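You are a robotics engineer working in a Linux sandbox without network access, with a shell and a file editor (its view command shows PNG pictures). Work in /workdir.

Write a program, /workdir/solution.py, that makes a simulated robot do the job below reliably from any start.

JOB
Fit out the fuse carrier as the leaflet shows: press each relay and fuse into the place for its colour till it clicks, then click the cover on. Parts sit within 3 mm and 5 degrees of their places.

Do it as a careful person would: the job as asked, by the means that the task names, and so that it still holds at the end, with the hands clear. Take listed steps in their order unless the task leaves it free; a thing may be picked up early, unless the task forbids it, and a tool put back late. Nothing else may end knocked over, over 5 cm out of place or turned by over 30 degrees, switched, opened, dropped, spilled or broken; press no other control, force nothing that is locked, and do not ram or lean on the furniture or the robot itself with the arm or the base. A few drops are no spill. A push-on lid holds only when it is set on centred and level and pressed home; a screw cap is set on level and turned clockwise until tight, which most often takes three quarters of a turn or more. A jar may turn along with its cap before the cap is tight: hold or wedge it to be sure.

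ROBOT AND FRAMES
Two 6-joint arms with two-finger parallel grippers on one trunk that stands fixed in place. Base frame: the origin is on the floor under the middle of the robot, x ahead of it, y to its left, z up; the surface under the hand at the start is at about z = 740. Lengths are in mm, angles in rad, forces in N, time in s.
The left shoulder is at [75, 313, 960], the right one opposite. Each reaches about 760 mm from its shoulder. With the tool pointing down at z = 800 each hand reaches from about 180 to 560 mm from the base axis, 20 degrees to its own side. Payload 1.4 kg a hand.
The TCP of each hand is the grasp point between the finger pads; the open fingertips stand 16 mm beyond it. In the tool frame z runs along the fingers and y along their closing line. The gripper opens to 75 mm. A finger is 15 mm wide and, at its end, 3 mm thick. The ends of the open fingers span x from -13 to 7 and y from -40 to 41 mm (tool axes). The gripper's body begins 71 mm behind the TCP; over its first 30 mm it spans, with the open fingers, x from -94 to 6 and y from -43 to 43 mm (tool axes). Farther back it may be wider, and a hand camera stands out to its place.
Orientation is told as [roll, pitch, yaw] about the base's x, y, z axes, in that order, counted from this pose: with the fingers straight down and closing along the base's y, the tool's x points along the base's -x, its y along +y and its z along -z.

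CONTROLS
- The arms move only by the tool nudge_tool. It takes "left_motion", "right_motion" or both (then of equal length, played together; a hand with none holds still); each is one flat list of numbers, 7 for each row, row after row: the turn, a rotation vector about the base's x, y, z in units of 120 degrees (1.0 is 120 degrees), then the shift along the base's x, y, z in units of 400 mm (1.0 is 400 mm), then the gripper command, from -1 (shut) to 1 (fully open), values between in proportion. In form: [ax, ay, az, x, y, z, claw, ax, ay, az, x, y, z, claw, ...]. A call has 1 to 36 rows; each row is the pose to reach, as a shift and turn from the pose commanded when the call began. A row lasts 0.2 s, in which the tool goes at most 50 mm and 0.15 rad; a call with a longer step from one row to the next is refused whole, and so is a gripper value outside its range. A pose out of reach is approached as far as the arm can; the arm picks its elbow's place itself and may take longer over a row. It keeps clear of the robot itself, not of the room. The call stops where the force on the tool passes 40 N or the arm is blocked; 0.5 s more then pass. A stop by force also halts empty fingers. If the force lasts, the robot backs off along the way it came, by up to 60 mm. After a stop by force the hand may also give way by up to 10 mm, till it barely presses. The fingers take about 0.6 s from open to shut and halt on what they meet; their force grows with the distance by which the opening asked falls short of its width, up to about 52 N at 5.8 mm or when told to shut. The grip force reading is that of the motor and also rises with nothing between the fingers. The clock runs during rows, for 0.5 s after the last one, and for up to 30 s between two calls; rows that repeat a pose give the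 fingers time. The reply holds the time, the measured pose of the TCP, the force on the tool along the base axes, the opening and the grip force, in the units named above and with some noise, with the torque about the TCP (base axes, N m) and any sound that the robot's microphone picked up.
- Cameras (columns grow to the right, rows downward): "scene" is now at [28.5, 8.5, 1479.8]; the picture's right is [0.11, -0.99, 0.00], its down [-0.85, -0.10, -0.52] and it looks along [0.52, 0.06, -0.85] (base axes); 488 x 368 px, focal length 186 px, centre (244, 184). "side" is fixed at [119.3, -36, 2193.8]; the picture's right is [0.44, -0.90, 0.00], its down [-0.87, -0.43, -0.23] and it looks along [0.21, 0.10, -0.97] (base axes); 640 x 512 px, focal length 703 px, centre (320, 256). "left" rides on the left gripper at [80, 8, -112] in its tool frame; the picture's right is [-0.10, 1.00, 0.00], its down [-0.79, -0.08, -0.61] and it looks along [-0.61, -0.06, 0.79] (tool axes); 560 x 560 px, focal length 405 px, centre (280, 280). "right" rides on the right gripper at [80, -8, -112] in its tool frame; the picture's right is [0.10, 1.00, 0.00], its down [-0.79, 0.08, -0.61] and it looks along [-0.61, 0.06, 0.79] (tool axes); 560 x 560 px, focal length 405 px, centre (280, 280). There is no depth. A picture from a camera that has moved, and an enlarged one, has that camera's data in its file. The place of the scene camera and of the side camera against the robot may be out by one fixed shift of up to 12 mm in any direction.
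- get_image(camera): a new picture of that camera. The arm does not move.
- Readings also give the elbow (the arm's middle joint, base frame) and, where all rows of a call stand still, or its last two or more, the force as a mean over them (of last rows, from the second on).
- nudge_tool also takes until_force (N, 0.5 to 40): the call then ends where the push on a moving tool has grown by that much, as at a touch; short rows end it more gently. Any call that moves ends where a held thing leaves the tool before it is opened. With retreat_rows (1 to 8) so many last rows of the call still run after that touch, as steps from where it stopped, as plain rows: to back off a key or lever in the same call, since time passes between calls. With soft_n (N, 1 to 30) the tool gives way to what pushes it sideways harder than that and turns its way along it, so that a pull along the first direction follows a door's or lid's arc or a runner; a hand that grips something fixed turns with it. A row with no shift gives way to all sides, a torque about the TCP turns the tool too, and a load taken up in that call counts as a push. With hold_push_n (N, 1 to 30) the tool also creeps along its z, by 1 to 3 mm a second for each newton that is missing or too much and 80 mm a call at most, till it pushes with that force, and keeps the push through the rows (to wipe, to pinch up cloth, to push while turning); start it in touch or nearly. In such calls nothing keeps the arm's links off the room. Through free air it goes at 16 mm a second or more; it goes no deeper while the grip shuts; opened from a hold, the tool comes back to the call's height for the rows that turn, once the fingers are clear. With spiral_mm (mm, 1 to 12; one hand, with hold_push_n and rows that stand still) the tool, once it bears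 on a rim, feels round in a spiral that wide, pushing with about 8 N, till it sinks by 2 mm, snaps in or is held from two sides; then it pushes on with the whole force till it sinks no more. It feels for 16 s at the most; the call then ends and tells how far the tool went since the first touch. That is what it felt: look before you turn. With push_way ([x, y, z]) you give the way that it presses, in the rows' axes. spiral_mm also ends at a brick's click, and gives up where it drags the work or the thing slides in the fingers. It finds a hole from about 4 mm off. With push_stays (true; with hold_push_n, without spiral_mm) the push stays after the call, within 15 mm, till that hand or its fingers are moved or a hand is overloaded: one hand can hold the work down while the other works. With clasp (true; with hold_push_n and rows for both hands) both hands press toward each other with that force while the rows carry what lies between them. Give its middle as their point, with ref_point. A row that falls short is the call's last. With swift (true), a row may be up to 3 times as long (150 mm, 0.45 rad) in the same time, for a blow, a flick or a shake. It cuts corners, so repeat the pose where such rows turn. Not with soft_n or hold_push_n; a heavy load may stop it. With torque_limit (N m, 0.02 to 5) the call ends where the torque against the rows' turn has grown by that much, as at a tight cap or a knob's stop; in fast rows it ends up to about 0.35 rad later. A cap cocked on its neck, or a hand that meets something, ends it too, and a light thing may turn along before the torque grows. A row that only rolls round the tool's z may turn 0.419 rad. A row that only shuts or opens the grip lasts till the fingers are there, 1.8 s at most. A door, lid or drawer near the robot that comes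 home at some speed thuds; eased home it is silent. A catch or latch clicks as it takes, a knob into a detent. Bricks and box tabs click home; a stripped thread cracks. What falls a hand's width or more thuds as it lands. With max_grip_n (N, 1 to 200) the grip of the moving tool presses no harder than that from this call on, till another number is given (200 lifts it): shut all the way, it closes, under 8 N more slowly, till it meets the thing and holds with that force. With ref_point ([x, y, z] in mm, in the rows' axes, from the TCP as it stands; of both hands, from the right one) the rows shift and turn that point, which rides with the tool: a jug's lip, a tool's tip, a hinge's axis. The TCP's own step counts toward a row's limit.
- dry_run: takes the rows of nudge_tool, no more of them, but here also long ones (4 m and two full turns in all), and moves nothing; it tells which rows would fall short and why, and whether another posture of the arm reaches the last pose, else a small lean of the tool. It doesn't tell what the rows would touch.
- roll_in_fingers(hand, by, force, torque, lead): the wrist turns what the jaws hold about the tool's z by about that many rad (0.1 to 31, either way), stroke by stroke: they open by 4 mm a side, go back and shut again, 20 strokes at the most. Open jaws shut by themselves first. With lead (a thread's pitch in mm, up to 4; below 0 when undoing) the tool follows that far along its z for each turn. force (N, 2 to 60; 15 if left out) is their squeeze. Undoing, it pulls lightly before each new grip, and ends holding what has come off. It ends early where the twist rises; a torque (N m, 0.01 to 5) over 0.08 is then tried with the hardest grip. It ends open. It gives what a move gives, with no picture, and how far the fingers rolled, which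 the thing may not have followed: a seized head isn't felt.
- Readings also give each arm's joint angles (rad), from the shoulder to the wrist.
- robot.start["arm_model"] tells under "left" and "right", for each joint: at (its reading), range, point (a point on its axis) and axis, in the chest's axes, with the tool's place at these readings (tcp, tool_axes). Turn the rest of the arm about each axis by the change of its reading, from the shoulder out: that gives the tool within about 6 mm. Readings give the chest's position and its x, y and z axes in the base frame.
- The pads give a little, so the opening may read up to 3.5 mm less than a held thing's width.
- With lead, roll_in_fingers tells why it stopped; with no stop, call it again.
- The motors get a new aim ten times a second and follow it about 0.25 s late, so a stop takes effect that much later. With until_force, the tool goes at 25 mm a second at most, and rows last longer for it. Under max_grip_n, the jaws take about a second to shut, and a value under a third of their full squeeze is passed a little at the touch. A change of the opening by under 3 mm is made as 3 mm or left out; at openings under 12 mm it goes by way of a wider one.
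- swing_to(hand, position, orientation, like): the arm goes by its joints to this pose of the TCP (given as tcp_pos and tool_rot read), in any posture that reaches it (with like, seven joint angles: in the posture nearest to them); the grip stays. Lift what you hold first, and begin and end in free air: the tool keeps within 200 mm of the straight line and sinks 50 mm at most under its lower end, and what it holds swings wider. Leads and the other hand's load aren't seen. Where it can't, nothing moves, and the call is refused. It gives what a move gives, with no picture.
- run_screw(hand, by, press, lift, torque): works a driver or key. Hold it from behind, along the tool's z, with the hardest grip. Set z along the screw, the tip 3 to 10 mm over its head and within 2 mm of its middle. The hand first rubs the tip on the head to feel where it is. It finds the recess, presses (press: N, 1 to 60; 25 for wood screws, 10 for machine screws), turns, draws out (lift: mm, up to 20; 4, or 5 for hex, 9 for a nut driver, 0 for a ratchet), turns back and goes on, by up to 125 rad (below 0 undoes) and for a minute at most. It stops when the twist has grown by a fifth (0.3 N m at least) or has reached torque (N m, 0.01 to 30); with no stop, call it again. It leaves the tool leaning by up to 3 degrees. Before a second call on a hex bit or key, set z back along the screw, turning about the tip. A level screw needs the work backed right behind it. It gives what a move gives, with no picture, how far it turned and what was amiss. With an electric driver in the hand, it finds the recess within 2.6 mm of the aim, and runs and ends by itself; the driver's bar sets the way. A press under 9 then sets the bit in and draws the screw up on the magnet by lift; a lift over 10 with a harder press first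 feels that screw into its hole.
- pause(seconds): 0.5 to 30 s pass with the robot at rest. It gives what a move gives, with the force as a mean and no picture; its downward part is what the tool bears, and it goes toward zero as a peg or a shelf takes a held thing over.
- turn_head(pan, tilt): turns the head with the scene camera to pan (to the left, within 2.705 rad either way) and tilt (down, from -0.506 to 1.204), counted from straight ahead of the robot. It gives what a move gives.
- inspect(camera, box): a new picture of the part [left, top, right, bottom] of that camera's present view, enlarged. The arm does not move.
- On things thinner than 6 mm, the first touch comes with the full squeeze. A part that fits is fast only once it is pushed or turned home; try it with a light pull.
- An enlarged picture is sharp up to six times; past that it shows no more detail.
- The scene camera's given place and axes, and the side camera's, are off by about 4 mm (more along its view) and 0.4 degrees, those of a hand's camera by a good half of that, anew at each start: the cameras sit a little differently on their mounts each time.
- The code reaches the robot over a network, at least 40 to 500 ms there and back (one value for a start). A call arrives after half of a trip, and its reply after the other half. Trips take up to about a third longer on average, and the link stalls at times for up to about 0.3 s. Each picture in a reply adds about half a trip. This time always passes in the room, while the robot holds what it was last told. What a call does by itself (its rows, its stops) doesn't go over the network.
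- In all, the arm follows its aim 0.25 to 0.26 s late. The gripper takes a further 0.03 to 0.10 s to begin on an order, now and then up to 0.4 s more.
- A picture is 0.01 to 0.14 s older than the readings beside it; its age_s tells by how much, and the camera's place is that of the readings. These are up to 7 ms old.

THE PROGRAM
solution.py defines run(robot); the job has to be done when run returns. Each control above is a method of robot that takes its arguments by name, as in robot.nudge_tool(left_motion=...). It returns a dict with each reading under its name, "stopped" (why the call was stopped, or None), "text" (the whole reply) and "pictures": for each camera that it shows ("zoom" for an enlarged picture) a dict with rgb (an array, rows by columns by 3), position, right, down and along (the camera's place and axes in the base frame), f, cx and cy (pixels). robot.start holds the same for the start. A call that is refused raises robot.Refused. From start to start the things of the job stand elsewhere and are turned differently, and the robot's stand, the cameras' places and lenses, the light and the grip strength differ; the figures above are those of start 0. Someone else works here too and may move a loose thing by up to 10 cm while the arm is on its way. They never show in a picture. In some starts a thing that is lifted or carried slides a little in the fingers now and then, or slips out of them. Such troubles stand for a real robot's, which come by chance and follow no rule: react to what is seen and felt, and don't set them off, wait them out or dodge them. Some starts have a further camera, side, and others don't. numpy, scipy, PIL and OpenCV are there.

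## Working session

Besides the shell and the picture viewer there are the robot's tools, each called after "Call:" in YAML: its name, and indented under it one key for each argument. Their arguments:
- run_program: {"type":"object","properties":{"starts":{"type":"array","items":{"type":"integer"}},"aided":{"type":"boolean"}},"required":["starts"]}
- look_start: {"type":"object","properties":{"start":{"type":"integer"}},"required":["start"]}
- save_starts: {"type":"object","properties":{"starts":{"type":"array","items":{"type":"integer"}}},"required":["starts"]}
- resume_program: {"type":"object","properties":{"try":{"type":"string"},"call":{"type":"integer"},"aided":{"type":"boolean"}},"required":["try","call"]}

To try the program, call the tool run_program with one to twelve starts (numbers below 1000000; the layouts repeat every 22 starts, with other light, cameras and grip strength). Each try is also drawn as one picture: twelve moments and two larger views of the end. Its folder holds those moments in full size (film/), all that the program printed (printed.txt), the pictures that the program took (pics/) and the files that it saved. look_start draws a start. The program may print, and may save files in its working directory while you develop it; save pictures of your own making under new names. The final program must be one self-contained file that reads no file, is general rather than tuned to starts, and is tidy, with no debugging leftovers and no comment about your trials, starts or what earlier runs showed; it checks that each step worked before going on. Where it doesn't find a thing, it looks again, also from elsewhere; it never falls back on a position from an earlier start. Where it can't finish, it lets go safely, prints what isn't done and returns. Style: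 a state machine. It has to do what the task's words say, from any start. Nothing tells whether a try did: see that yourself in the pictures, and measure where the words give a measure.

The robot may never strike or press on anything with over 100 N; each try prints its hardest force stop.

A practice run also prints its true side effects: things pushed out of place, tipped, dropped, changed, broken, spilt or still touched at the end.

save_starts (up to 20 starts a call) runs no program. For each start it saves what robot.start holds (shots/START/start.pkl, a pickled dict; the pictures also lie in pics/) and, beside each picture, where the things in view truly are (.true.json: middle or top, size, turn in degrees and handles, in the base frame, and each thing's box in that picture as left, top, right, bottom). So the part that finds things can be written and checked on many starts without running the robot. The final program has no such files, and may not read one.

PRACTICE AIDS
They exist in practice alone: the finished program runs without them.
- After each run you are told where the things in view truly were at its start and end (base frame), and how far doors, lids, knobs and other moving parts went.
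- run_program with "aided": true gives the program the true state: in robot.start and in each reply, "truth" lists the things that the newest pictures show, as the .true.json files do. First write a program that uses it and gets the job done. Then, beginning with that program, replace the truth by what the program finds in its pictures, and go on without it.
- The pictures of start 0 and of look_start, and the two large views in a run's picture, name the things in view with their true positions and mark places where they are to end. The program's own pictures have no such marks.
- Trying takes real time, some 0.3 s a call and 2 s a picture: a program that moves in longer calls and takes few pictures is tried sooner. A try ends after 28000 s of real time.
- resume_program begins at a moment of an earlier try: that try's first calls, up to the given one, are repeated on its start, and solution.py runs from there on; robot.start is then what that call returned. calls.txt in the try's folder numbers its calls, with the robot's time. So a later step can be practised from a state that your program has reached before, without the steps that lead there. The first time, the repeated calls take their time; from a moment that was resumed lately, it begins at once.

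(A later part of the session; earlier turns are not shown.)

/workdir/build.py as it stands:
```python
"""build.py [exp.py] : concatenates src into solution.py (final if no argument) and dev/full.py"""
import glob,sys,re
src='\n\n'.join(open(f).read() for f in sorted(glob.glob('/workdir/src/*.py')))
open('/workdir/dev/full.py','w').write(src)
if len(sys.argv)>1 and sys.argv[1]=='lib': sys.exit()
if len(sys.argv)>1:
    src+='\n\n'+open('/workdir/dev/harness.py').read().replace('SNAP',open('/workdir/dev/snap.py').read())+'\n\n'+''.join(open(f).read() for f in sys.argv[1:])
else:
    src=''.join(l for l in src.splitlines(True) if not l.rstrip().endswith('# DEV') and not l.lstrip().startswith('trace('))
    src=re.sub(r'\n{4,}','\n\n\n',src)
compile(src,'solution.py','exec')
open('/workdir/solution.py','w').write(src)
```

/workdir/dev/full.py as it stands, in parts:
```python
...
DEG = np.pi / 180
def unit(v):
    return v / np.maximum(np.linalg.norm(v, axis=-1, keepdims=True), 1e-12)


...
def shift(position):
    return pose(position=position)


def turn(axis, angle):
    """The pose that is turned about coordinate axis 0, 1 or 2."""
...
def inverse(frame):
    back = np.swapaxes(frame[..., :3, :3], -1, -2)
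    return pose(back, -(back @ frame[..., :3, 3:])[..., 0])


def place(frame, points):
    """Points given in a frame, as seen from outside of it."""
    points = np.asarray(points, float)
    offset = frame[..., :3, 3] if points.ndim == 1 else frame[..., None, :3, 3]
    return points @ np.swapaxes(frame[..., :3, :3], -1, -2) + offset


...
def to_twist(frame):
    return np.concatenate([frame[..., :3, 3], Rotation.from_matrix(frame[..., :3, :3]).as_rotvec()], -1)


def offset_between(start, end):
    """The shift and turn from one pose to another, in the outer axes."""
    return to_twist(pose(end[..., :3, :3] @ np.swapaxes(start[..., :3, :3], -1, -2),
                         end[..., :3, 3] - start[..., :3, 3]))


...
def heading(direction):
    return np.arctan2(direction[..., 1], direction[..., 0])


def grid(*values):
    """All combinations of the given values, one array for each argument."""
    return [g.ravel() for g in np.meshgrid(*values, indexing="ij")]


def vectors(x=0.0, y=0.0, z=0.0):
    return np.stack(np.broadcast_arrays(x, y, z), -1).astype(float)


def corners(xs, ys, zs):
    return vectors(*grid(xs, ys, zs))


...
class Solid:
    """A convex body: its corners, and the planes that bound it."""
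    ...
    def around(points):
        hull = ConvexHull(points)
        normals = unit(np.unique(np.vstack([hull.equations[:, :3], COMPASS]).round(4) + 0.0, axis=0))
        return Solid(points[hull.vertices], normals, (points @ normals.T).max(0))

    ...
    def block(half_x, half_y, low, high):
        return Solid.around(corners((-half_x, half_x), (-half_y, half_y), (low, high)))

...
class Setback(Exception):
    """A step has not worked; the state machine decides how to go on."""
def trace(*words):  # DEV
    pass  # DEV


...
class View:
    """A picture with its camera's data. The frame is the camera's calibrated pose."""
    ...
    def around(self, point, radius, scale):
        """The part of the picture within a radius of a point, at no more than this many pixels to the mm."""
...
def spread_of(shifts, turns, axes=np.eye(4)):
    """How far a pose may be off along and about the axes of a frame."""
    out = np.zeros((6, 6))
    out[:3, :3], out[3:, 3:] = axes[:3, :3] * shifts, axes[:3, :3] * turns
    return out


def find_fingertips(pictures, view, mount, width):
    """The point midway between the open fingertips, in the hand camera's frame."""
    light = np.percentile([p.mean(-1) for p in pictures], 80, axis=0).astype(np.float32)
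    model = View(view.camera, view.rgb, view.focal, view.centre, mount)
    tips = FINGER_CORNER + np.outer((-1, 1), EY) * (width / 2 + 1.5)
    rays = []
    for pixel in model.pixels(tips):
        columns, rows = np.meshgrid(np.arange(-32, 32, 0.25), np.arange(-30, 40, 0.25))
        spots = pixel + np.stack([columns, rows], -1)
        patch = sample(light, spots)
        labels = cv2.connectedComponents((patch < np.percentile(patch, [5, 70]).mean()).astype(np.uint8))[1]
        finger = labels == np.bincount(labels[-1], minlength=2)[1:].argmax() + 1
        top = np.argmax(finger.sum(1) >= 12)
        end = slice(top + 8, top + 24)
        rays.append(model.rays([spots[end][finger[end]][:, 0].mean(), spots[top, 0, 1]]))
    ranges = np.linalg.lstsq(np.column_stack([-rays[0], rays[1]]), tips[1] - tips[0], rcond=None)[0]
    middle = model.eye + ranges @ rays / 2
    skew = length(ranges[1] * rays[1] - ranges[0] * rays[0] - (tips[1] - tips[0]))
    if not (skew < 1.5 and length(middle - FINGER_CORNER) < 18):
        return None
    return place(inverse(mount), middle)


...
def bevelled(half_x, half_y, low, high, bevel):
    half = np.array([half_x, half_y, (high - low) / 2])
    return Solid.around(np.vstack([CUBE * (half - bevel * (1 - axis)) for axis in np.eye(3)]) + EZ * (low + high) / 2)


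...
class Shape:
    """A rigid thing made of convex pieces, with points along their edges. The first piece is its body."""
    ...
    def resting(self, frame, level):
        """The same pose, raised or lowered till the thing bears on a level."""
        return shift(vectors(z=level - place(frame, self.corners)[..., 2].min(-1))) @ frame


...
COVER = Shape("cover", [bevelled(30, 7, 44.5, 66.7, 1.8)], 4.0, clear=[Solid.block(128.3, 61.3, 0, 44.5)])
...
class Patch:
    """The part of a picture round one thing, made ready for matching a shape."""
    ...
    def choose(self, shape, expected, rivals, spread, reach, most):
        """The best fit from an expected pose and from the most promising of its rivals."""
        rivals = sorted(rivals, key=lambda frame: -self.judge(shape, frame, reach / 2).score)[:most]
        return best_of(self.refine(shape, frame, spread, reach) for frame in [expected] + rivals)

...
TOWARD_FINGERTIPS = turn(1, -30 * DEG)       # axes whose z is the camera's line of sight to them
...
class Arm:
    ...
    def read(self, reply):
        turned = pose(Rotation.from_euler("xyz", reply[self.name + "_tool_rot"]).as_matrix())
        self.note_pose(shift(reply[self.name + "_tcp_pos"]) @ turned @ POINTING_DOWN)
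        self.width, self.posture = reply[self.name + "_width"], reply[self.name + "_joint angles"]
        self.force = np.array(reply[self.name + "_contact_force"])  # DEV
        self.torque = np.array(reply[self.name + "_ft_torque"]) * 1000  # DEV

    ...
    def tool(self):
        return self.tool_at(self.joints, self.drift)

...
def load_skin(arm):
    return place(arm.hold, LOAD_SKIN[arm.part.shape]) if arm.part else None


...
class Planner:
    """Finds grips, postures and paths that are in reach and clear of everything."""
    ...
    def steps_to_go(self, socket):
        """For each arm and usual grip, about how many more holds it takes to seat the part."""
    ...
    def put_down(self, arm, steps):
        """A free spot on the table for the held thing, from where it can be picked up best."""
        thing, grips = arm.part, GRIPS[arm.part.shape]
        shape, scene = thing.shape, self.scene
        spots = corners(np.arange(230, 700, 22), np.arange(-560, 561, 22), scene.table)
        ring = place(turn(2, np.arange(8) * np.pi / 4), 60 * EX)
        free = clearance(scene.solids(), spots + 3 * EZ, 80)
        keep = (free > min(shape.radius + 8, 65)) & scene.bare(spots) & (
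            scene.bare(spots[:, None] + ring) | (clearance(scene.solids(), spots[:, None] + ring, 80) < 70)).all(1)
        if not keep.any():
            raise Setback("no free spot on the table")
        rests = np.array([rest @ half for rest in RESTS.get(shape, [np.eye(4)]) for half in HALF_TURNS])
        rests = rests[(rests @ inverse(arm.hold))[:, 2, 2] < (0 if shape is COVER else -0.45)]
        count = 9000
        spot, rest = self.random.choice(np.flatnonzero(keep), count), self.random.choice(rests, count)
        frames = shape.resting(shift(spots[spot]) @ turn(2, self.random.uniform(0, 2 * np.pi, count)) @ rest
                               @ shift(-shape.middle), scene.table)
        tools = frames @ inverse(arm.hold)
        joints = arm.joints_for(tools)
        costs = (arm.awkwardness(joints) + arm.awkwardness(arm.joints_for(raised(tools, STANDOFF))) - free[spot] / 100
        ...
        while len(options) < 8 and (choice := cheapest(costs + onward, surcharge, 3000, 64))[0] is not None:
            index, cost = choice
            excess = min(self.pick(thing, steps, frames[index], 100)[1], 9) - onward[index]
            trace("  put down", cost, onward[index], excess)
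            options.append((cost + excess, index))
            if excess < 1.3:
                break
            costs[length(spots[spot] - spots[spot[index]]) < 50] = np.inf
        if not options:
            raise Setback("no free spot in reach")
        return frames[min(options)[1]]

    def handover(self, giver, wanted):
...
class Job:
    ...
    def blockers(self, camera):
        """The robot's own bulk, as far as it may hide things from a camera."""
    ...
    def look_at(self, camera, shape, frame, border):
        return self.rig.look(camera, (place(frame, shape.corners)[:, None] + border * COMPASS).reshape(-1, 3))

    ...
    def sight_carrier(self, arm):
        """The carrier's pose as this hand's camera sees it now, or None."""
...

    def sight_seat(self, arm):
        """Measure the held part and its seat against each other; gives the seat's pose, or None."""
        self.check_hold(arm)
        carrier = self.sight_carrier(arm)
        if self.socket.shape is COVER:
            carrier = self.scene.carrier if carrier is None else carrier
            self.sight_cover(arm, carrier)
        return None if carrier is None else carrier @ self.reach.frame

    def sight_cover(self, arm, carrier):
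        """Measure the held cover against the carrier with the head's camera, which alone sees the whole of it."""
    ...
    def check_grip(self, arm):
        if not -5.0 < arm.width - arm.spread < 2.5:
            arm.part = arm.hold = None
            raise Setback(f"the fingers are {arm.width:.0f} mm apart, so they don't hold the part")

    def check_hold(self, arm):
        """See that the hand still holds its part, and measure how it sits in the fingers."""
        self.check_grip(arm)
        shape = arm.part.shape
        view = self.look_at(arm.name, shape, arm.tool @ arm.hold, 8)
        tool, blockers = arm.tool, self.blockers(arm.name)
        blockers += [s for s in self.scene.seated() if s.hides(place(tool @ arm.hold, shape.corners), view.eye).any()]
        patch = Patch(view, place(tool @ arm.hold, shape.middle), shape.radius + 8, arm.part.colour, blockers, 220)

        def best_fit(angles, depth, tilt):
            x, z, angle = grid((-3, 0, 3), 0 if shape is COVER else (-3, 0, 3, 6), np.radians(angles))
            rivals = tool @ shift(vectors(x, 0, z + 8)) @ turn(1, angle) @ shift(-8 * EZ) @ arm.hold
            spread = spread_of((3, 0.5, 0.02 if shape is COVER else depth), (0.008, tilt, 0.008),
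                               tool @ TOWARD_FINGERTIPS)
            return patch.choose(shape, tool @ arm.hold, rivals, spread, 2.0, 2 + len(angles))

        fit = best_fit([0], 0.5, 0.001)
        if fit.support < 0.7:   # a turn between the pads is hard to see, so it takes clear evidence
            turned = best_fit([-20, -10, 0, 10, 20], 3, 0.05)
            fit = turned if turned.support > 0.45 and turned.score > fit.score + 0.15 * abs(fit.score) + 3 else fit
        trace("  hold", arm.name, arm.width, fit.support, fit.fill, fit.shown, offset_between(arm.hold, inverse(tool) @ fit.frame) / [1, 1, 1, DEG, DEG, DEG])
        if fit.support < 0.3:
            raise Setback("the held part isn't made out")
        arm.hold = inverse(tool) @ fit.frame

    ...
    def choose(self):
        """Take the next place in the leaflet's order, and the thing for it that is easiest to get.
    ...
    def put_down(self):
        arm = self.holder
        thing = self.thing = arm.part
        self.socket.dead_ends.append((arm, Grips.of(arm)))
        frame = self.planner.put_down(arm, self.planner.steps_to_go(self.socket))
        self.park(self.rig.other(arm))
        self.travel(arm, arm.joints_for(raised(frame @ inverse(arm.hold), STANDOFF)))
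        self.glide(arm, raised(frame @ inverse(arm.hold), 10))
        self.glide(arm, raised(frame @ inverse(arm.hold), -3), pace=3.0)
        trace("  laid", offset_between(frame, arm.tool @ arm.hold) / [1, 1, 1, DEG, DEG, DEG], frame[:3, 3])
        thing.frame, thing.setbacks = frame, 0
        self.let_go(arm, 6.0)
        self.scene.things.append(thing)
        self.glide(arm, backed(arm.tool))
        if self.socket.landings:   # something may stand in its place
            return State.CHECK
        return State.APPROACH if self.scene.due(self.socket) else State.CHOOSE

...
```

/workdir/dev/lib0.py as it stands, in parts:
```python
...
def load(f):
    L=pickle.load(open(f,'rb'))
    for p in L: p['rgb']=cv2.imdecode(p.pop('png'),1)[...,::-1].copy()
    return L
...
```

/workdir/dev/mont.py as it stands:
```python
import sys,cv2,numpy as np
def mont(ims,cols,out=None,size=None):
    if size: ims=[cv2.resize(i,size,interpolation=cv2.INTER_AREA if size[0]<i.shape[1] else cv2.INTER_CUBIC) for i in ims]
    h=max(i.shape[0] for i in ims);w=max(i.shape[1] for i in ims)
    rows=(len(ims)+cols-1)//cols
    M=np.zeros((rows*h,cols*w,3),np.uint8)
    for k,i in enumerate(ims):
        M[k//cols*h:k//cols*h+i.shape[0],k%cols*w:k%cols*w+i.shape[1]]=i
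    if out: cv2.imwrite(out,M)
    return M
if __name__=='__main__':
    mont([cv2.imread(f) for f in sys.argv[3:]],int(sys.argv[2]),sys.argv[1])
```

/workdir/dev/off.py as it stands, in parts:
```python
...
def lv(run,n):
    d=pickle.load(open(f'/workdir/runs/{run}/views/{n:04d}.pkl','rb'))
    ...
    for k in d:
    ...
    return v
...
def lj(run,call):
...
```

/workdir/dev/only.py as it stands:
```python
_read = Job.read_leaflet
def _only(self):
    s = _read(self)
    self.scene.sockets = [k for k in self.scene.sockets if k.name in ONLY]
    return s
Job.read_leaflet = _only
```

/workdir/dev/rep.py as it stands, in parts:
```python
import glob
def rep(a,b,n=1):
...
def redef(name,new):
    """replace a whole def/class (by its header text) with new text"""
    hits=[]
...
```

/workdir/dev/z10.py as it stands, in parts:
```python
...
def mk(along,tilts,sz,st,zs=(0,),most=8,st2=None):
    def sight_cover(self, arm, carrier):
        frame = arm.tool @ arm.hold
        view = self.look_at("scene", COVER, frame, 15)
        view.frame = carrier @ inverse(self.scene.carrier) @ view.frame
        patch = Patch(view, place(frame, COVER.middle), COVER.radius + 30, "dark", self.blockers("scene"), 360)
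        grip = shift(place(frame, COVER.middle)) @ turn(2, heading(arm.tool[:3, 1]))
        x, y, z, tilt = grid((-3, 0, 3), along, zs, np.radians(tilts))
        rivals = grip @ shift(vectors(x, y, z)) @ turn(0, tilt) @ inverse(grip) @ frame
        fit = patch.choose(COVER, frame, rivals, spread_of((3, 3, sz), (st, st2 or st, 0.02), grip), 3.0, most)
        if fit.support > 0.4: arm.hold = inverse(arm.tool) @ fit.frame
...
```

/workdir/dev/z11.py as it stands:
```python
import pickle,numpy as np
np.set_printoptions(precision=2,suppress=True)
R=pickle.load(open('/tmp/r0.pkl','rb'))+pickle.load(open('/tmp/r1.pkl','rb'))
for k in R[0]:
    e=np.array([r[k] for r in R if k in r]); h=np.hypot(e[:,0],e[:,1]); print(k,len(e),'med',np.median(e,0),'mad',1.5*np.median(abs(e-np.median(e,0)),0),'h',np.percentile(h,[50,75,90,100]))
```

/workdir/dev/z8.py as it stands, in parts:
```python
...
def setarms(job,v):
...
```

View /tmp/a.png

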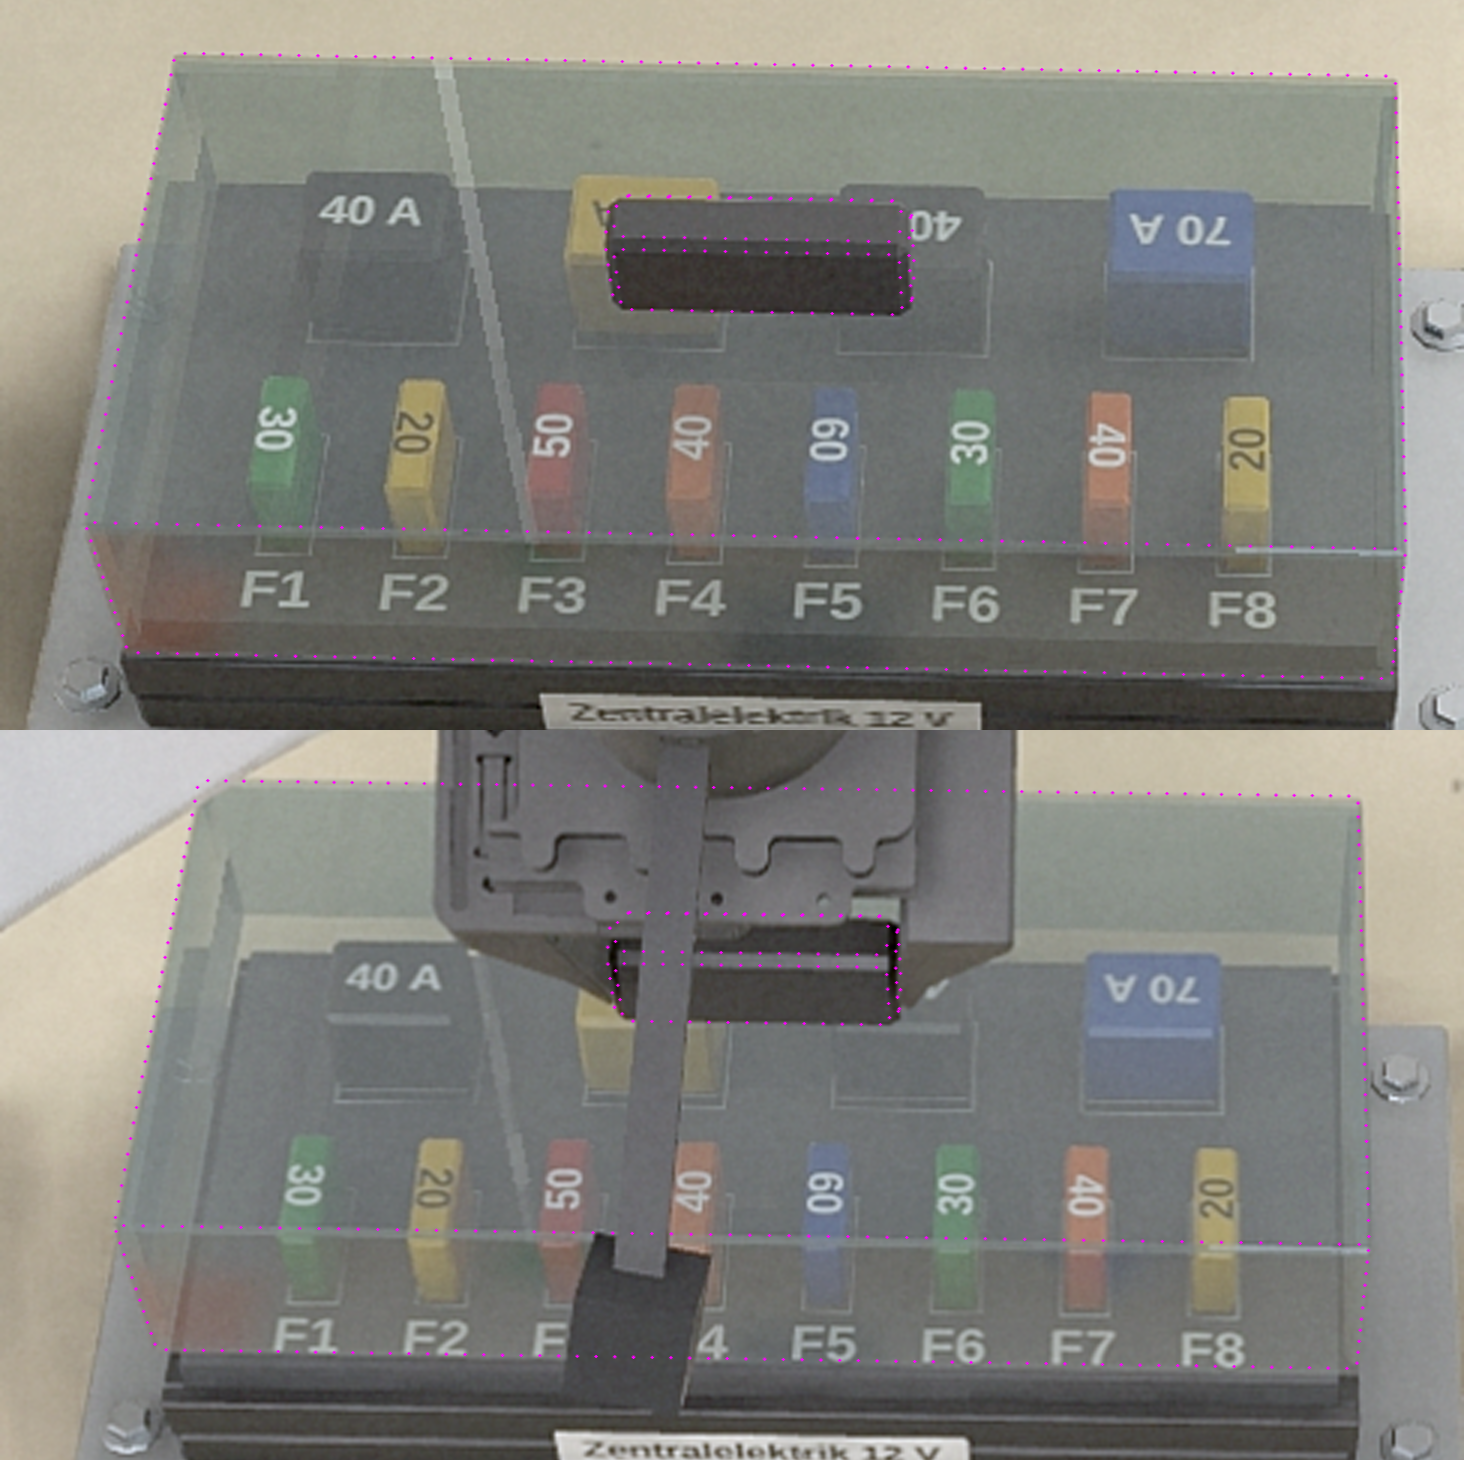

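```bash
cd /workdir/dev; cat > z13.py <<'E'
from z8 import *
import copy
E=pickle.load(open('/tmp/cov.pkl','rb')); out=[]
for run,st,n,k,tr,t,seat in E:
    job=lj(run,st); arm=job.holder; h0=arm.hold
    v=lv(run,n-1); setarms(job,v); arm.hold=h0; job.rig.look=lambda *a:v
    C=job.sight_carrier(arm); seen=C is not None; C=job.scene.carrier if C is None else C
    v=lv(run,n); v.frame=C@inverse(job.scene.carrier)@v.frame
    out.append(dict(run=run,k=k,view=View('scene',v.rgb.astype(np.float16),v.focal,v.centre,v.frame),blockers=job.blockers('scene'),tool=arm.tool,hold=h0,C=C,seen=seen,tr=tr,tilt=t['tilt']))
pickle.dump(out,open('/tmp/cov2.pkl','wb')); print([(e['run'],e['k']) for e in out if not e['seen']])
E
python z13.py; cat > z14.py <<'E'
from off import *
def cover(hx,hy,b,top=44.5):
    S=Solid.around(np.vstack([corners((-hx,hx),(-hy,hy),(0,top-b)),corners((b-hx,hx-b),(b-hy,hy-b),top)])) if b else Solid.block(hx,hy,0,top)
    return Shape("cover", [bevelled(30, 7, 44.5, 66.7, 1.8)], 4.0, clear=[S])
def two(S,sz,depths,votes=0,st=.02,st2=.01):
    def f(patch,frame,tool):
        keep=patch.votes; patch.votes=keep*(1,votes)
        grip = shift(place(frame, S.middle)) @ turn(2, heading(tool[:3, 1]))
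        half=6+18*abs(grip[:3,1]@frame[:3,0])
        x,y,tilt=grid((-3,0,3),np.arange(-half,half+1,3),np.radians(np.arange(-6,7,3)))
        sp=spread_of((3,3,sz),(st,st2,.02),grip)
        fit=patch.choose(S,frame,grip@shift(vectors(x,y))@turn(0,tilt)@inverse(grip)@frame,sp,3.,5)
        if len(depths):
            frame=fit.frame; grip = shift(place(frame, S.middle)) @ turn(2, heading(tool[:3, 1]))
            d,tilt=grid(depths,np.radians((-2,0,2))); way=unit(grip[:3,3]-patch.view.eye)
            fit=patch.choose(S,frame,shift(np.outer(d,way))@grip@turn(0,tilt)@inverse(grip)@frame,sp,2.,4)
        patch.votes=keep
        return fit
    return f
D=(-6,-3,0,3,6,9)
exec(open('z14v.py').read())
E=pickle.load(open('/tmp/cov2.pkl','rb')); runs=sorted({e['run'] for e in E})[int(sys.argv[1])::2]; R=[]
for e in E:
    if e['run'] not in runs: continue
    if e['k']==0: H={k:e['hold'] for k in V}
    v=e['view']; v.rgb=v.rgb.astype(np.float32); C=e['C']
    patch=Patch(v,place(e['tool']@e['hold'],COVER.middle),COVER.radius+15,'dark',e['blockers'],330); r={}
    for k,f in V.items():
        fit=f(patch,e['tool']@H[k],e['tool'])
        if fit.support>.4: H[k]=inverse(e['tool'])@fit.frame
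        F=inverse(C)@e['tool']@H[k]
        r[k]=np.r_[C[:3,:3]@(place(F,np.array([0,0,33.3]))-(0,0,25.3))-e['tr'],np.degrees(np.arccos(F[2,2]))-e['tilt'],fit.support]
    print('%-13s'%e['run'],e['k'],*['%5.1f %5.1f %5.1f %4.1f %.2f|'%tuple(x) for x in r.values()],flush=True); R.append(r)
pickle.dump(R,open(f'/tmp/r{sys.argv[1]}.pkl','wb'))
E
cat > z14v.py <<'E'
V={'a':two(COVER,.3,()),'b':two(COVER,1,D),'c':two(cover(128.5,61.5,1.5),1,D),'d':two(cover(128.5,61.5,0,43.5),1,D)}
E
time (python z14.py 0 > /tmp/z0.txt 2>&1 &  python z14.py 1 > /tmp/z1.txt 2>&1; wait); cat /tmp/z0.txt /tmp/z1.txt | sort | grep -E "start(25|110|208|120|24|13|19|29) |rror"; python z11.py
```

```text
[('028_start11', 0), ('028_start12', 0), ('028_start13', 0), ('028_start4', 0), ('028_start7', 0), ('029_start15', 0), ('029_start16', 0), ('029_start18', 0), ('029_start19', 0), ('029_start19', 1), ('029_start19', 2), ('029_start20', 0), ('030_start21', 0), ('030_start25', 1), ('030_start25', 4), ('030_start25', 5), ('030_start28', 1), ('031_start31', 0), ('032_start27', 0), ('032_start33', 0), ('032_start33', 1), ('033_start26', 0), ('035_start29', 0), ('035_start30', 0), ('035_start32', 0), ('035_start35', 0), ('035_start35', 1), ('037_start104', 0), ('043_start110', 0), ('043_start110', 1), ('043_start110', 2), ('043_start110', 3), ('043_start110', 4), ('043_start208', 0), ('043_start208', 1), ('043_start208', 2), ('043_start248', 0), ('043_start287', 0), ('045_start10', 0), ('045_start120', 0), ('045_start120', 1), ('045_start120', 2), ('045_start120', 3), ('045_start120', 4), ('045_start120', 5), ('045_start120', 0), ('045_start32', 0)]
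028_start13   0  -1.2  -0.1   0.2  0.6 0.80|  -1.3  -0.1  -0.0  0.8 0.79|  -1.2  -0.0   1.0  0.7 0.75|  -1.1   0.0   0.4  0.7 0.81|
028_start13   0  -4.2  -0.1   4.1  0.4 0.77|  -5.8  -0.1   6.7  0.5 0.77|  -4.3   0.0   4.6  0.4 0.75|  -3.9   0.1   4.0  0.4 0.79|
028_start13   1  -4.4  -0.1   4.6  0.1 0.86|  -9.6  -0.0  13.1  0.3 0.86|  -4.8  -0.0   5.5 -0.1 0.82|  -5.4   0.0   6.6 -0.0 0.88|
029_start19   0  -4.9  -1.3   7.9  1.8 0.78|  -1.5  -0.6   2.0  0.3 0.85|  -1.3  -0.5   2.6  0.1 0.81|  -1.3  -0.5   2.3  0.3 0.87|
029_start19   1  -5.0  -1.8   6.8  1.0 0.77|  -1.7  -1.0   1.2 -0.4 0.83|  -0.9  -0.8   0.5 -0.3 0.75|  -1.3  -0.9   1.0 -0.5 0.81|
029_start19   2  -4.9  -1.8   7.4  1.2 0.76|  -1.6  -1.0   1.7 -0.4 0.84|  -1.3  -0.9   2.0 -0.8 0.81|  -1.3  -0.9   1.6 -0.6 0.86|
030_start25   0  -1.2   0.1   0.7  0.8 0.80|  -0.9   0.1   0.2  1.0 0.80|  -0.8   0.2   1.0  0.9 0.75|  -0.4   0.3  -0.1  1.0 0.81|
030_start25   1  -2.3  -0.2   1.3 -1.2 0.80|  -1.8  -0.1   0.4 -1.5 0.80|  -1.8  -0.1   1.6 -1.3 0.75|  -1.7  -0.1   1.1 -1.3 0.82|
030_start25   2  -1.1   0.5   0.8  0.7 0.70|  -1.2   0.5   1.0  0.6 0.70|  -3.1  -0.2   2.3 -0.6 0.68|  -3.0  -0.2   1.8 -0.5 0.73|
030_start25   3  -3.1  -0.9   1.3 -0.4 0.77|  -2.9  -0.8   0.8 -0.4 0.77|  -2.6  -0.8   1.1 -0.9 0.71|  -2.6  -0.8   0.9 -0.7 0.76|
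030_start25   4  -2.1  -0.5   1.1  0.4 0.78|  -2.1  -0.5   1.0  0.3 0.78|  -3.6  -1.2   1.2  0.7 0.67|  -2.1  -0.5   1.8  0.2 0.78|
030_start25   5  -2.1   0.1   0.7  0.3 0.78|  -2.4   0.0   1.2  0.5 0.78|  -2.1   0.0   1.5 -0.0 0.73|  -1.6   0.2   0.4 -0.2 0.80|
033_start24   0  -0.5  -0.7   0.0 -0.2 0.70|  -1.3  -0.8   1.3 -0.3 0.71|  -1.9  -0.8   2.9 -0.1 0.71|  -2.2  -0.8   3.2 -0.3 0.73|
033_start24   1  -0.4  -0.5   0.3 -1.1 0.80|   1.6   0.0  -3.2 -0.8 0.81|  -1.7  -0.5   2.8 -0.6 0.79|  -1.9  -0.6   3.1 -0.8 0.83|
035_start29   0  -1.5  -0.4   0.4  0.1 0.75|  -0.8  -0.3  -0.6  0.1 0.76|  -0.8  -0.3   0.1 -0.3 0.72|  -0.7  -0.4  -0.1  0.2 0.77|
043_start110  0  -1.4  -0.0   0.9  0.8 0.76|  -1.4  -0.0   0.9  0.9 0.76|  -1.3   0.1   1.6  0.7 0.74|  -1.2   0.1   1.1  0.7 0.78|
043_start110  0  -1.4  -0.3   1.1  1.0 0.85|  -1.2  -0.2   0.7  1.2 0.85|  -1.3  -0.3   1.7  0.8 0.80|  -0.9  -0.2   0.8  0.8 0.86|
043_start110  1  -2.0   0.1   0.7 -0.7 0.92|  -1.8   0.1   0.3 -0.7 0.92|  -2.5   0.1   2.0  0.6 0.83|  -1.9   0.1   1.0 -0.2 0.92|
043_start110  2  -2.0  -0.7   1.0 -0.1 0.82|  -2.1  -0.7   1.0 -0.2 0.82|  -2.4  -0.7   2.2 -0.5 0.75|  -1.8  -0.6   1.0 -0.6 0.80|
043_start110  3  -1.3  -0.7   1.2 -0.4 0.80|  -2.7  -0.6   3.4  0.7 0.79|  -2.6  -0.4   3.9 -0.7 0.75|  -2.2  -0.6   3.2  0.3 0.81|
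043_start110  4  -0.9  -0.6  -0.1 -0.1 0.92|  -0.6  -0.6  -0.6 -0.1 0.92|  -1.0  -0.7   0.8  0.7 0.84|  -0.7  -0.6   0.0  0.2 0.92|
043_start208  0  -2.3   0.5   9.1  5.5 0.51|  -1.2   0.3   7.5  5.2 0.54|  -2.3  -0.3   8.2  3.9 0.54|  -2.0   0.6   8.3  5.2 0.53|
043_start208  1  -6.3  -4.0  13.9 12.9 0.43|   1.2  -4.7   4.2 12.1 0.46|  -0.3  -7.2   9.5 16.3 0.47|  -6.0  -4.1  13.2 12.7 0.43|
043_start208  2 -10.1  -1.9  13.6 10.8 0.43|  -0.3  -3.9   1.7 12.5 0.48|   2.5  -8.5  10.6 19.8 0.46|  -7.2  -6.5  10.3 10.3 0.44|
045_start120  0  -1.6  -0.5  -0.3  1.1 0.78|  -3.3  -0.3   2.2  0.7 0.80|  -5.3   0.1   5.5  0.7 0.81|  -4.2  -0.0   3.8  0.8 0.83|
045_start120  0  -2.0  -0.8   1.9  0.1 0.87|  -0.7  -0.2   0.1  0.1 0.88|  -0.2  -0.0  -0.7 -0.1 0.84|  -0.2  -0.1  -0.5 -0.1 0.88|
045_start120  1  -1.9  -0.8   1.2  1.6 0.78|  -5.2  -0.3   5.8  0.6 0.82|  -4.0  -0.4   4.7  1.1 0.81|  -4.3  -0.3   4.9  1.0 0.83|
045_start120  2  -2.3  -0.4   0.6  1.6 0.78|  -6.5   0.2   6.4  0.7 0.82|  -5.3   0.1   5.3  1.0 0.81|  -4.7   0.1   4.4  1.1 0.83|
045_start120  3  -1.4  -0.9   1.3  1.5 0.75|  -3.9  -0.5   4.9  0.6 0.80|  -4.1  -0.4   5.6  0.9 0.79|  -3.6  -0.4   4.7  1.0 0.80|
045_start120  4  -1.7   0.0   0.6  1.5 0.74|  -7.4   0.8   8.5  0.9 0.79|  -5.7   0.7   6.8  0.8 0.78|  -4.0   0.5   4.3  0.9 0.80|
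045_start120  5  -1.7  -0.1   0.9  1.4 0.74|  -3.8   0.2   4.1  0.6 0.77|  -3.4   0.2   4.0  1.0 0.77|  -1.8   0.1   1.6  1.0 0.78|
a 67 med [-1.73 -0.18  0.68  0.48  0.78] mad [1.   0.72 0.89 0.8  0.04] h [ 1.75  2.46  4.29 10.26]
b 67 med [-1.79 -0.09  0.96  0.55  0.79] mad [0.92 0.65 1.17 0.67 0.05] h [1.93 3.06 4.95 9.57]
c 67 med [-1.91 -0.27  2.27  0.41  0.76] mad [1.42 0.69 1.91 0.74 0.05] h [2.14 4.08 5.64 8.84]
d 67 med [-1.91 -0.15  1.48  0.34  0.81] mad [1.54 0.61 1.89 0.78 0.04] h [1.94 3.4  4.23 9.67]
real	2m43.865s
user	4m38.374s
sys	0m0.682s
```

```bash
cd /workdir/dev; grep -h -o '"name": "fuse cover"[^}]*' ../shots/0/pics/*scene*.true.json | head -1 | cut -c1-400; python - <<'E'
import json,glob
for t in (lambda d: d if isinstance(d,list) else d.get('things',d))(json.load(open(glob.glob('../shots/0/**/*scene*true.json',recursive=True)[0]))):
    if 'cover' in str(t): print(t)
E
cat > z14v.py <<'E'
def one(S,sz,zs,votes=0):
    def f(patch,frame,tool):
        keep=patch.votes; patch.votes=keep*(1,votes)
        grip = shift(place(frame, S.middle)) @ turn(2, heading(tool[:3, 1]))
        steps=round(2+6*abs(grip[:3,1]@frame[:3,0]))
        *mv,tilt=grid((-3,0,3),3*np.arange(-steps,steps+1),zs,np.radians(np.arange(-6,7,3)))
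        fit=patch.choose(S,frame,grip@shift(vectors(*mv))@turn(0,tilt)@inverse(grip)@frame,spread_of((3,3,sz),(.02,.01,.02),grip),3.,8)
        patch.votes=keep
        return fit
    return f
S2=Shape("cover", [bevelled(30, 7, 44, 66.2, 1.8)], 4.0, clear=[Solid.block(128.6,61.4,0,43.7)])
V={'a':one(COVER,.3,(0,-4,-8)),'b':one(S2,.3,(0,-4,-8)),'c':one(S2,.3,(0,-4,-8),1)}
E
time (python z14.py 0 > /tmp/z0.txt 2>&1 &  python z14.py 1 > /tmp/z1.txt 2>&1; wait); cat /tmp/z0.txt /tmp/z1.txt | sort | grep -E "start(25|110|208|120|24|13|19|29) |rror"; python z11.py
```

```text
"name": "fuse cover", "centre": [733.0, -187.0, 773.0], "size": [257.0, 123.0, 67.0], "yaw": 15.0, "tilt": 0, "foot_top_z": [740.0, 807.0]
{'name': 'fuse cover', 'centre': [733.0, -187.0, 773.0], 'size': [257.0, 123.0, 67.0], 'yaw': 15.0, 'tilt': 0, 'foot_top_z': [740.0, 807.0]}
028_start13   0  -1.2  -0.1   0.2  0.6 0.80|  -1.0   0.1  -0.0  0.8 0.80|  -1.0   0.1  -0.0  0.8 0.80|
028_start13   0  -4.2  -0.1   4.1  0.4 0.77|  -4.2   0.2   4.3  0.7 0.76|  -4.2   0.2   4.3  0.7 0.76|
028_start13   1  -4.4  -0.1   4.6  0.1 0.86|  -4.6   0.1   4.9 -0.0 0.85|  -4.6   0.1   4.9 -0.0 0.85|
029_start19   0  -2.4  -0.9   3.6  0.7 0.85|  -2.3  -0.7   3.8  0.9 0.84|  -2.3  -0.7   3.8  0.9 0.84|
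029_start19   1  -2.3  -1.2   2.3 -0.2 0.83|  -2.3  -1.1   2.6 -0.3 0.79|  -2.3  -1.1   2.6 -0.3 0.79|
029_start19   2  -2.1  -1.2   2.5 -0.2 0.84|  -2.2  -1.1   3.1  0.0 0.83|  -2.2  -1.1   3.1  0.0 0.83|
030_start25   0  -1.3   0.1   0.7  0.8 0.80|  -1.0   0.2   0.8  1.0 0.79|  -1.0   0.2   0.8  1.0 0.79|
030_start25   1  -2.3  -0.2   1.3 -1.2 0.80|  -2.1  -0.2   1.5 -1.0 0.80|  -2.1  -0.2   1.5 -1.0 0.80|
030_start25   2  -2.7  -0.2   0.6 -0.3 0.72|  -2.5  -0.1   0.7 -0.1 0.70|  -2.5  -0.1   0.7 -0.1 0.70|
030_start25   3  -3.1  -0.9   1.1 -0.4 0.77|  -2.9  -0.9   1.3 -0.1 0.74|  -2.9  -0.9   1.3 -0.1 0.74|
030_start25   4  -2.1  -0.5   1.0  0.3 0.78|  -2.0  -0.4   1.2  0.7 0.76|  -2.0  -0.4   1.2  0.7 0.76|
030_start25   5  -2.1   0.1   0.6  0.3 0.79|  -2.0   0.1   0.9  0.4 0.78|  -2.0   0.1   0.9  0.4 0.78|
033_start24   0  -0.5  -0.7  -0.0 -0.2 0.70|  -0.5  -0.4   0.2 -0.2 0.71|  -0.5  -0.4   0.2 -0.2 0.71|
033_start24   1   1.9   0.0  -3.6 -0.8 0.81|  -0.5  -0.1   0.7 -0.8 0.81|  -0.5  -0.1   0.7 -0.8 0.81|
035_start29   0  -1.5  -0.4   0.4  0.0 0.75|  -1.3  -0.5   0.7  0.6 0.74|  -1.3  -0.5   0.7  0.6 0.74|
043_start110  0  -1.4  -0.0   0.9  0.8 0.76|  -1.2   0.2   0.8  0.7 0.77|  -1.2   0.2   0.8  0.7 0.77|
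043_start110  0  -1.4  -0.3   1.1  1.0 0.85|  -1.1  -0.3   1.0  0.9 0.85|  -1.1  -0.3   1.0  0.9 0.85|
043_start110  1  -2.0   0.1   0.7 -0.7 0.92|  -1.8   0.2   0.6 -0.3 0.91|  -1.8   0.2   0.6 -0.3 0.91|
043_start110  2  -2.0  -0.7   1.0 -0.1 0.82|  -1.7  -0.6   0.8 -0.5 0.80|  -1.8  -0.6   0.9 -0.5 0.80|
043_start110  3  -1.3  -0.7   1.2 -0.4 0.80|  -1.0  -0.7   1.2 -0.5 0.80|  -1.0  -0.7   1.2 -0.5 0.80|
043_start110  4  -0.9  -0.6  -0.1 -0.1 0.92|  -0.8  -0.6   0.0  0.2 0.92|  -0.8  -0.6   0.0  0.2 0.92|
043_start208  0  -2.0  -0.7   1.3  0.7 0.86|  -1.9  -0.6   1.4  0.9 0.84|  -1.9  -0.6   1.4  0.9 0.84|
043_start208  1  -7.4  -2.4  -2.4  8.0 0.52|  -7.4  -2.6  -2.2  8.1 0.51|  -7.4  -2.6  -2.2  8.1 0.51|
043_start208  2  -4.3  -1.0  -2.7  2.9 0.61|  -3.9  -1.0  -2.8  2.7 0.60| -10.2  -2.0  -2.8  7.2 0.55|
045_start120  0   3.5   1.6  -6.1 -0.2 0.88|   0.8   0.2  -2.1 -0.2 0.88|   0.8   0.2  -2.1 -0.2 0.88|
045_start120  0  -1.6  -0.5  -0.3  1.1 0.78|  -1.5  -0.3  -0.1  1.2 0.77|  -1.5  -0.3  -0.1  1.2 0.77|
045_start120  1  -1.9  -0.8   1.2  1.6 0.78|  -2.0  -0.5   1.6  1.5 0.77|  -2.0  -0.5   1.6  1.5 0.77|
045_start120  2  -2.3  -0.4   0.6  1.7 0.78|  -2.5  -0.1   1.2  1.5 0.78|  -2.5  -0.1   1.2  1.4 0.78|
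045_start120  3  -1.4  -0.9   1.3  1.5 0.75|  -1.8  -0.6   2.1  1.2 0.76|  -1.7  -0.6   2.1  1.2 0.76|
045_start120  4  -1.7   0.0   0.6  1.5 0.74|  -2.1   0.3   1.6  1.3 0.74|  -2.1   0.3   1.6  1.3 0.74|
045_start120  5  -1.6  -0.1   0.9  0.9 0.74|  -2.1   0.2   1.9  1.1 0.75|  -2.1   0.2   1.9  1.1 0.75|
a 67 med [-1.48 -0.15  0.37  0.36  0.79] mad [0.9  0.77 1.   0.82 0.05] h [1.75 2.42 3.61 7.75]
b 67 med [-1.79 -0.12  0.67  0.63  0.78] mad [1.14 0.58 1.04 0.86 0.05] h [1.84 2.5  3.67 7.84]
c 67 med [-1.76 -0.12  0.67  0.63  0.78] mad [1.1  0.58 1.04 0.86 0.05] h [ 1.84  2.48  3.23 10.39]
real	4m52.236s
user	8m12.061s
sys	0m1.102s
```

```bash
cd /workdir/dev; cat > z2.py <<'E'
from rep import *
redef('def sight_seat(','''
    def sight_seat(self, arm):
        """Measure the held part and its seat against each other; gives the seat's pose, or None."""
        self.check_hold(arm)
        if self.socket.shape is COVER:
            self.sight_cover(arm)
            return self.scene.carrier @ self.reach.frame
        carrier = self.sight_carrier(arm)
        return None if carrier is None else carrier @ self.reach.frame
''')
redef('def sight_cover(','''
    def sight_cover(self, arm):
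        """Measure the held cover with the head's camera: along its handle, and how far it has slid down and tipped."""
        frame = arm.tool @ arm.hold
        middle = place(frame, COVER.middle)
        view = self.look_at("scene", COVER, frame, 20)
        patch = Patch(view, middle, COVER.radius + 20, "dark", self.blockers("scene"), 330)
        grip = shift(middle) @ turn(2, heading(arm.tool[:3, 1]))   # its x lies along the closing line
        steps = round(2 + 6 * abs(grip[:3, 1] @ frame[:3, 0]))
        *move, tilt = grid((-3, 0, 3), 3 * np.arange(-steps, steps + 1), (0, -4, -8), np.arange(-6, 7, 3) * DEG)
        rivals = grip @ shift(vectors(*move)) @ turn(0, tilt) @ inverse(grip) @ frame
        fit = patch.choose(COVER, frame, rivals, spread_of((3, 3, 0.3), (0.02, 0.01, 0.02), grip), 3.0, 8)
        trace("  head sees cover", fit.support, fit.shown, offset_between(frame, fit.frame) / [1, 1, 1, DEG, DEG, DEG], to_twist(inverse(self.scene.carrier) @ fit.frame))
        if fit.support > 0.45:
            arm.hold = inverse(arm.tool) @ fit.frame
''')
rep('''        """See that the hand still holds its part, and measure how it sits in the fingers."""
        self.check_grip(arm)
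        shape = arm.part.shape
''','''        """See that the hand still holds its part, and measure how a relay or fuse sits in the fingers."""
        self.check_grip(arm)
        shape = arm.part.shape
        if shape is COVER:   # the hand's camera sees too little of it
            return
''')
rep('0 if shape is COVER else (-3, 0, 3, 6)','(-3, 0, 3, 6)')
rep('''            spread = spread_of((3, 0.5, 0.02 if shape is COVER else depth), (0.008, tilt, 0.008),
                               tool @ TOWARD_FINGERTIPS)
''','''            spread = spread_of((3, 0.5, depth), (0.008, tilt, 0.008), tool @ TOWARD_FINGERTIPS)
''')
rep('''        """A free spot on the table for the held thing, from where it can be picked up best."""''','''        """A free spot on the table for the held thing, from where it can be picked up best; None if there is none."""''')
rep('''            raise Setback("no free spot on the table")
''','''            return None
''')
rep('''        if not options:
            raise Setback("no free spot in reach")
        return frames[min(options)[1]]
''','''        return frames[min(options)[1]] if options else None
''')
rep('''        frame = self.planner.put_down(arm, self.planner.steps_to_go(self.socket))
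''','''        frame = self.planner.put_down(arm, self.planner.steps_to_go(self.socket))
        if frame is None:   # then straight down, onto whatever is there
            level = max(map(self.scene.level_under, place(arm.tool, load_skin(arm))))
            frame = thing.shape.resting(arm.tool @ arm.hold, level)
''')
E
python z2.py && cd .. && python build.py && python dev/lint.py; cat > dev/covonly.py <<'E'
ONLY = ['cover']
MOST_EFFORT = 80
_pd = Planner.put_down; _n = [0]
def _once(self, arm, steps):
    _n[0] += 1
    return None if _n[0] == 1 else _pd(self, arm, steps)
Planner.put_down = _once
E
python build.py dev/only.py dev/covonly.py
```

```text
unused: []
attrs never read: set()
2610 lines; [(120, 0), (125, 0), (130, 0), (135, 0), (140, 0)]
[]
```

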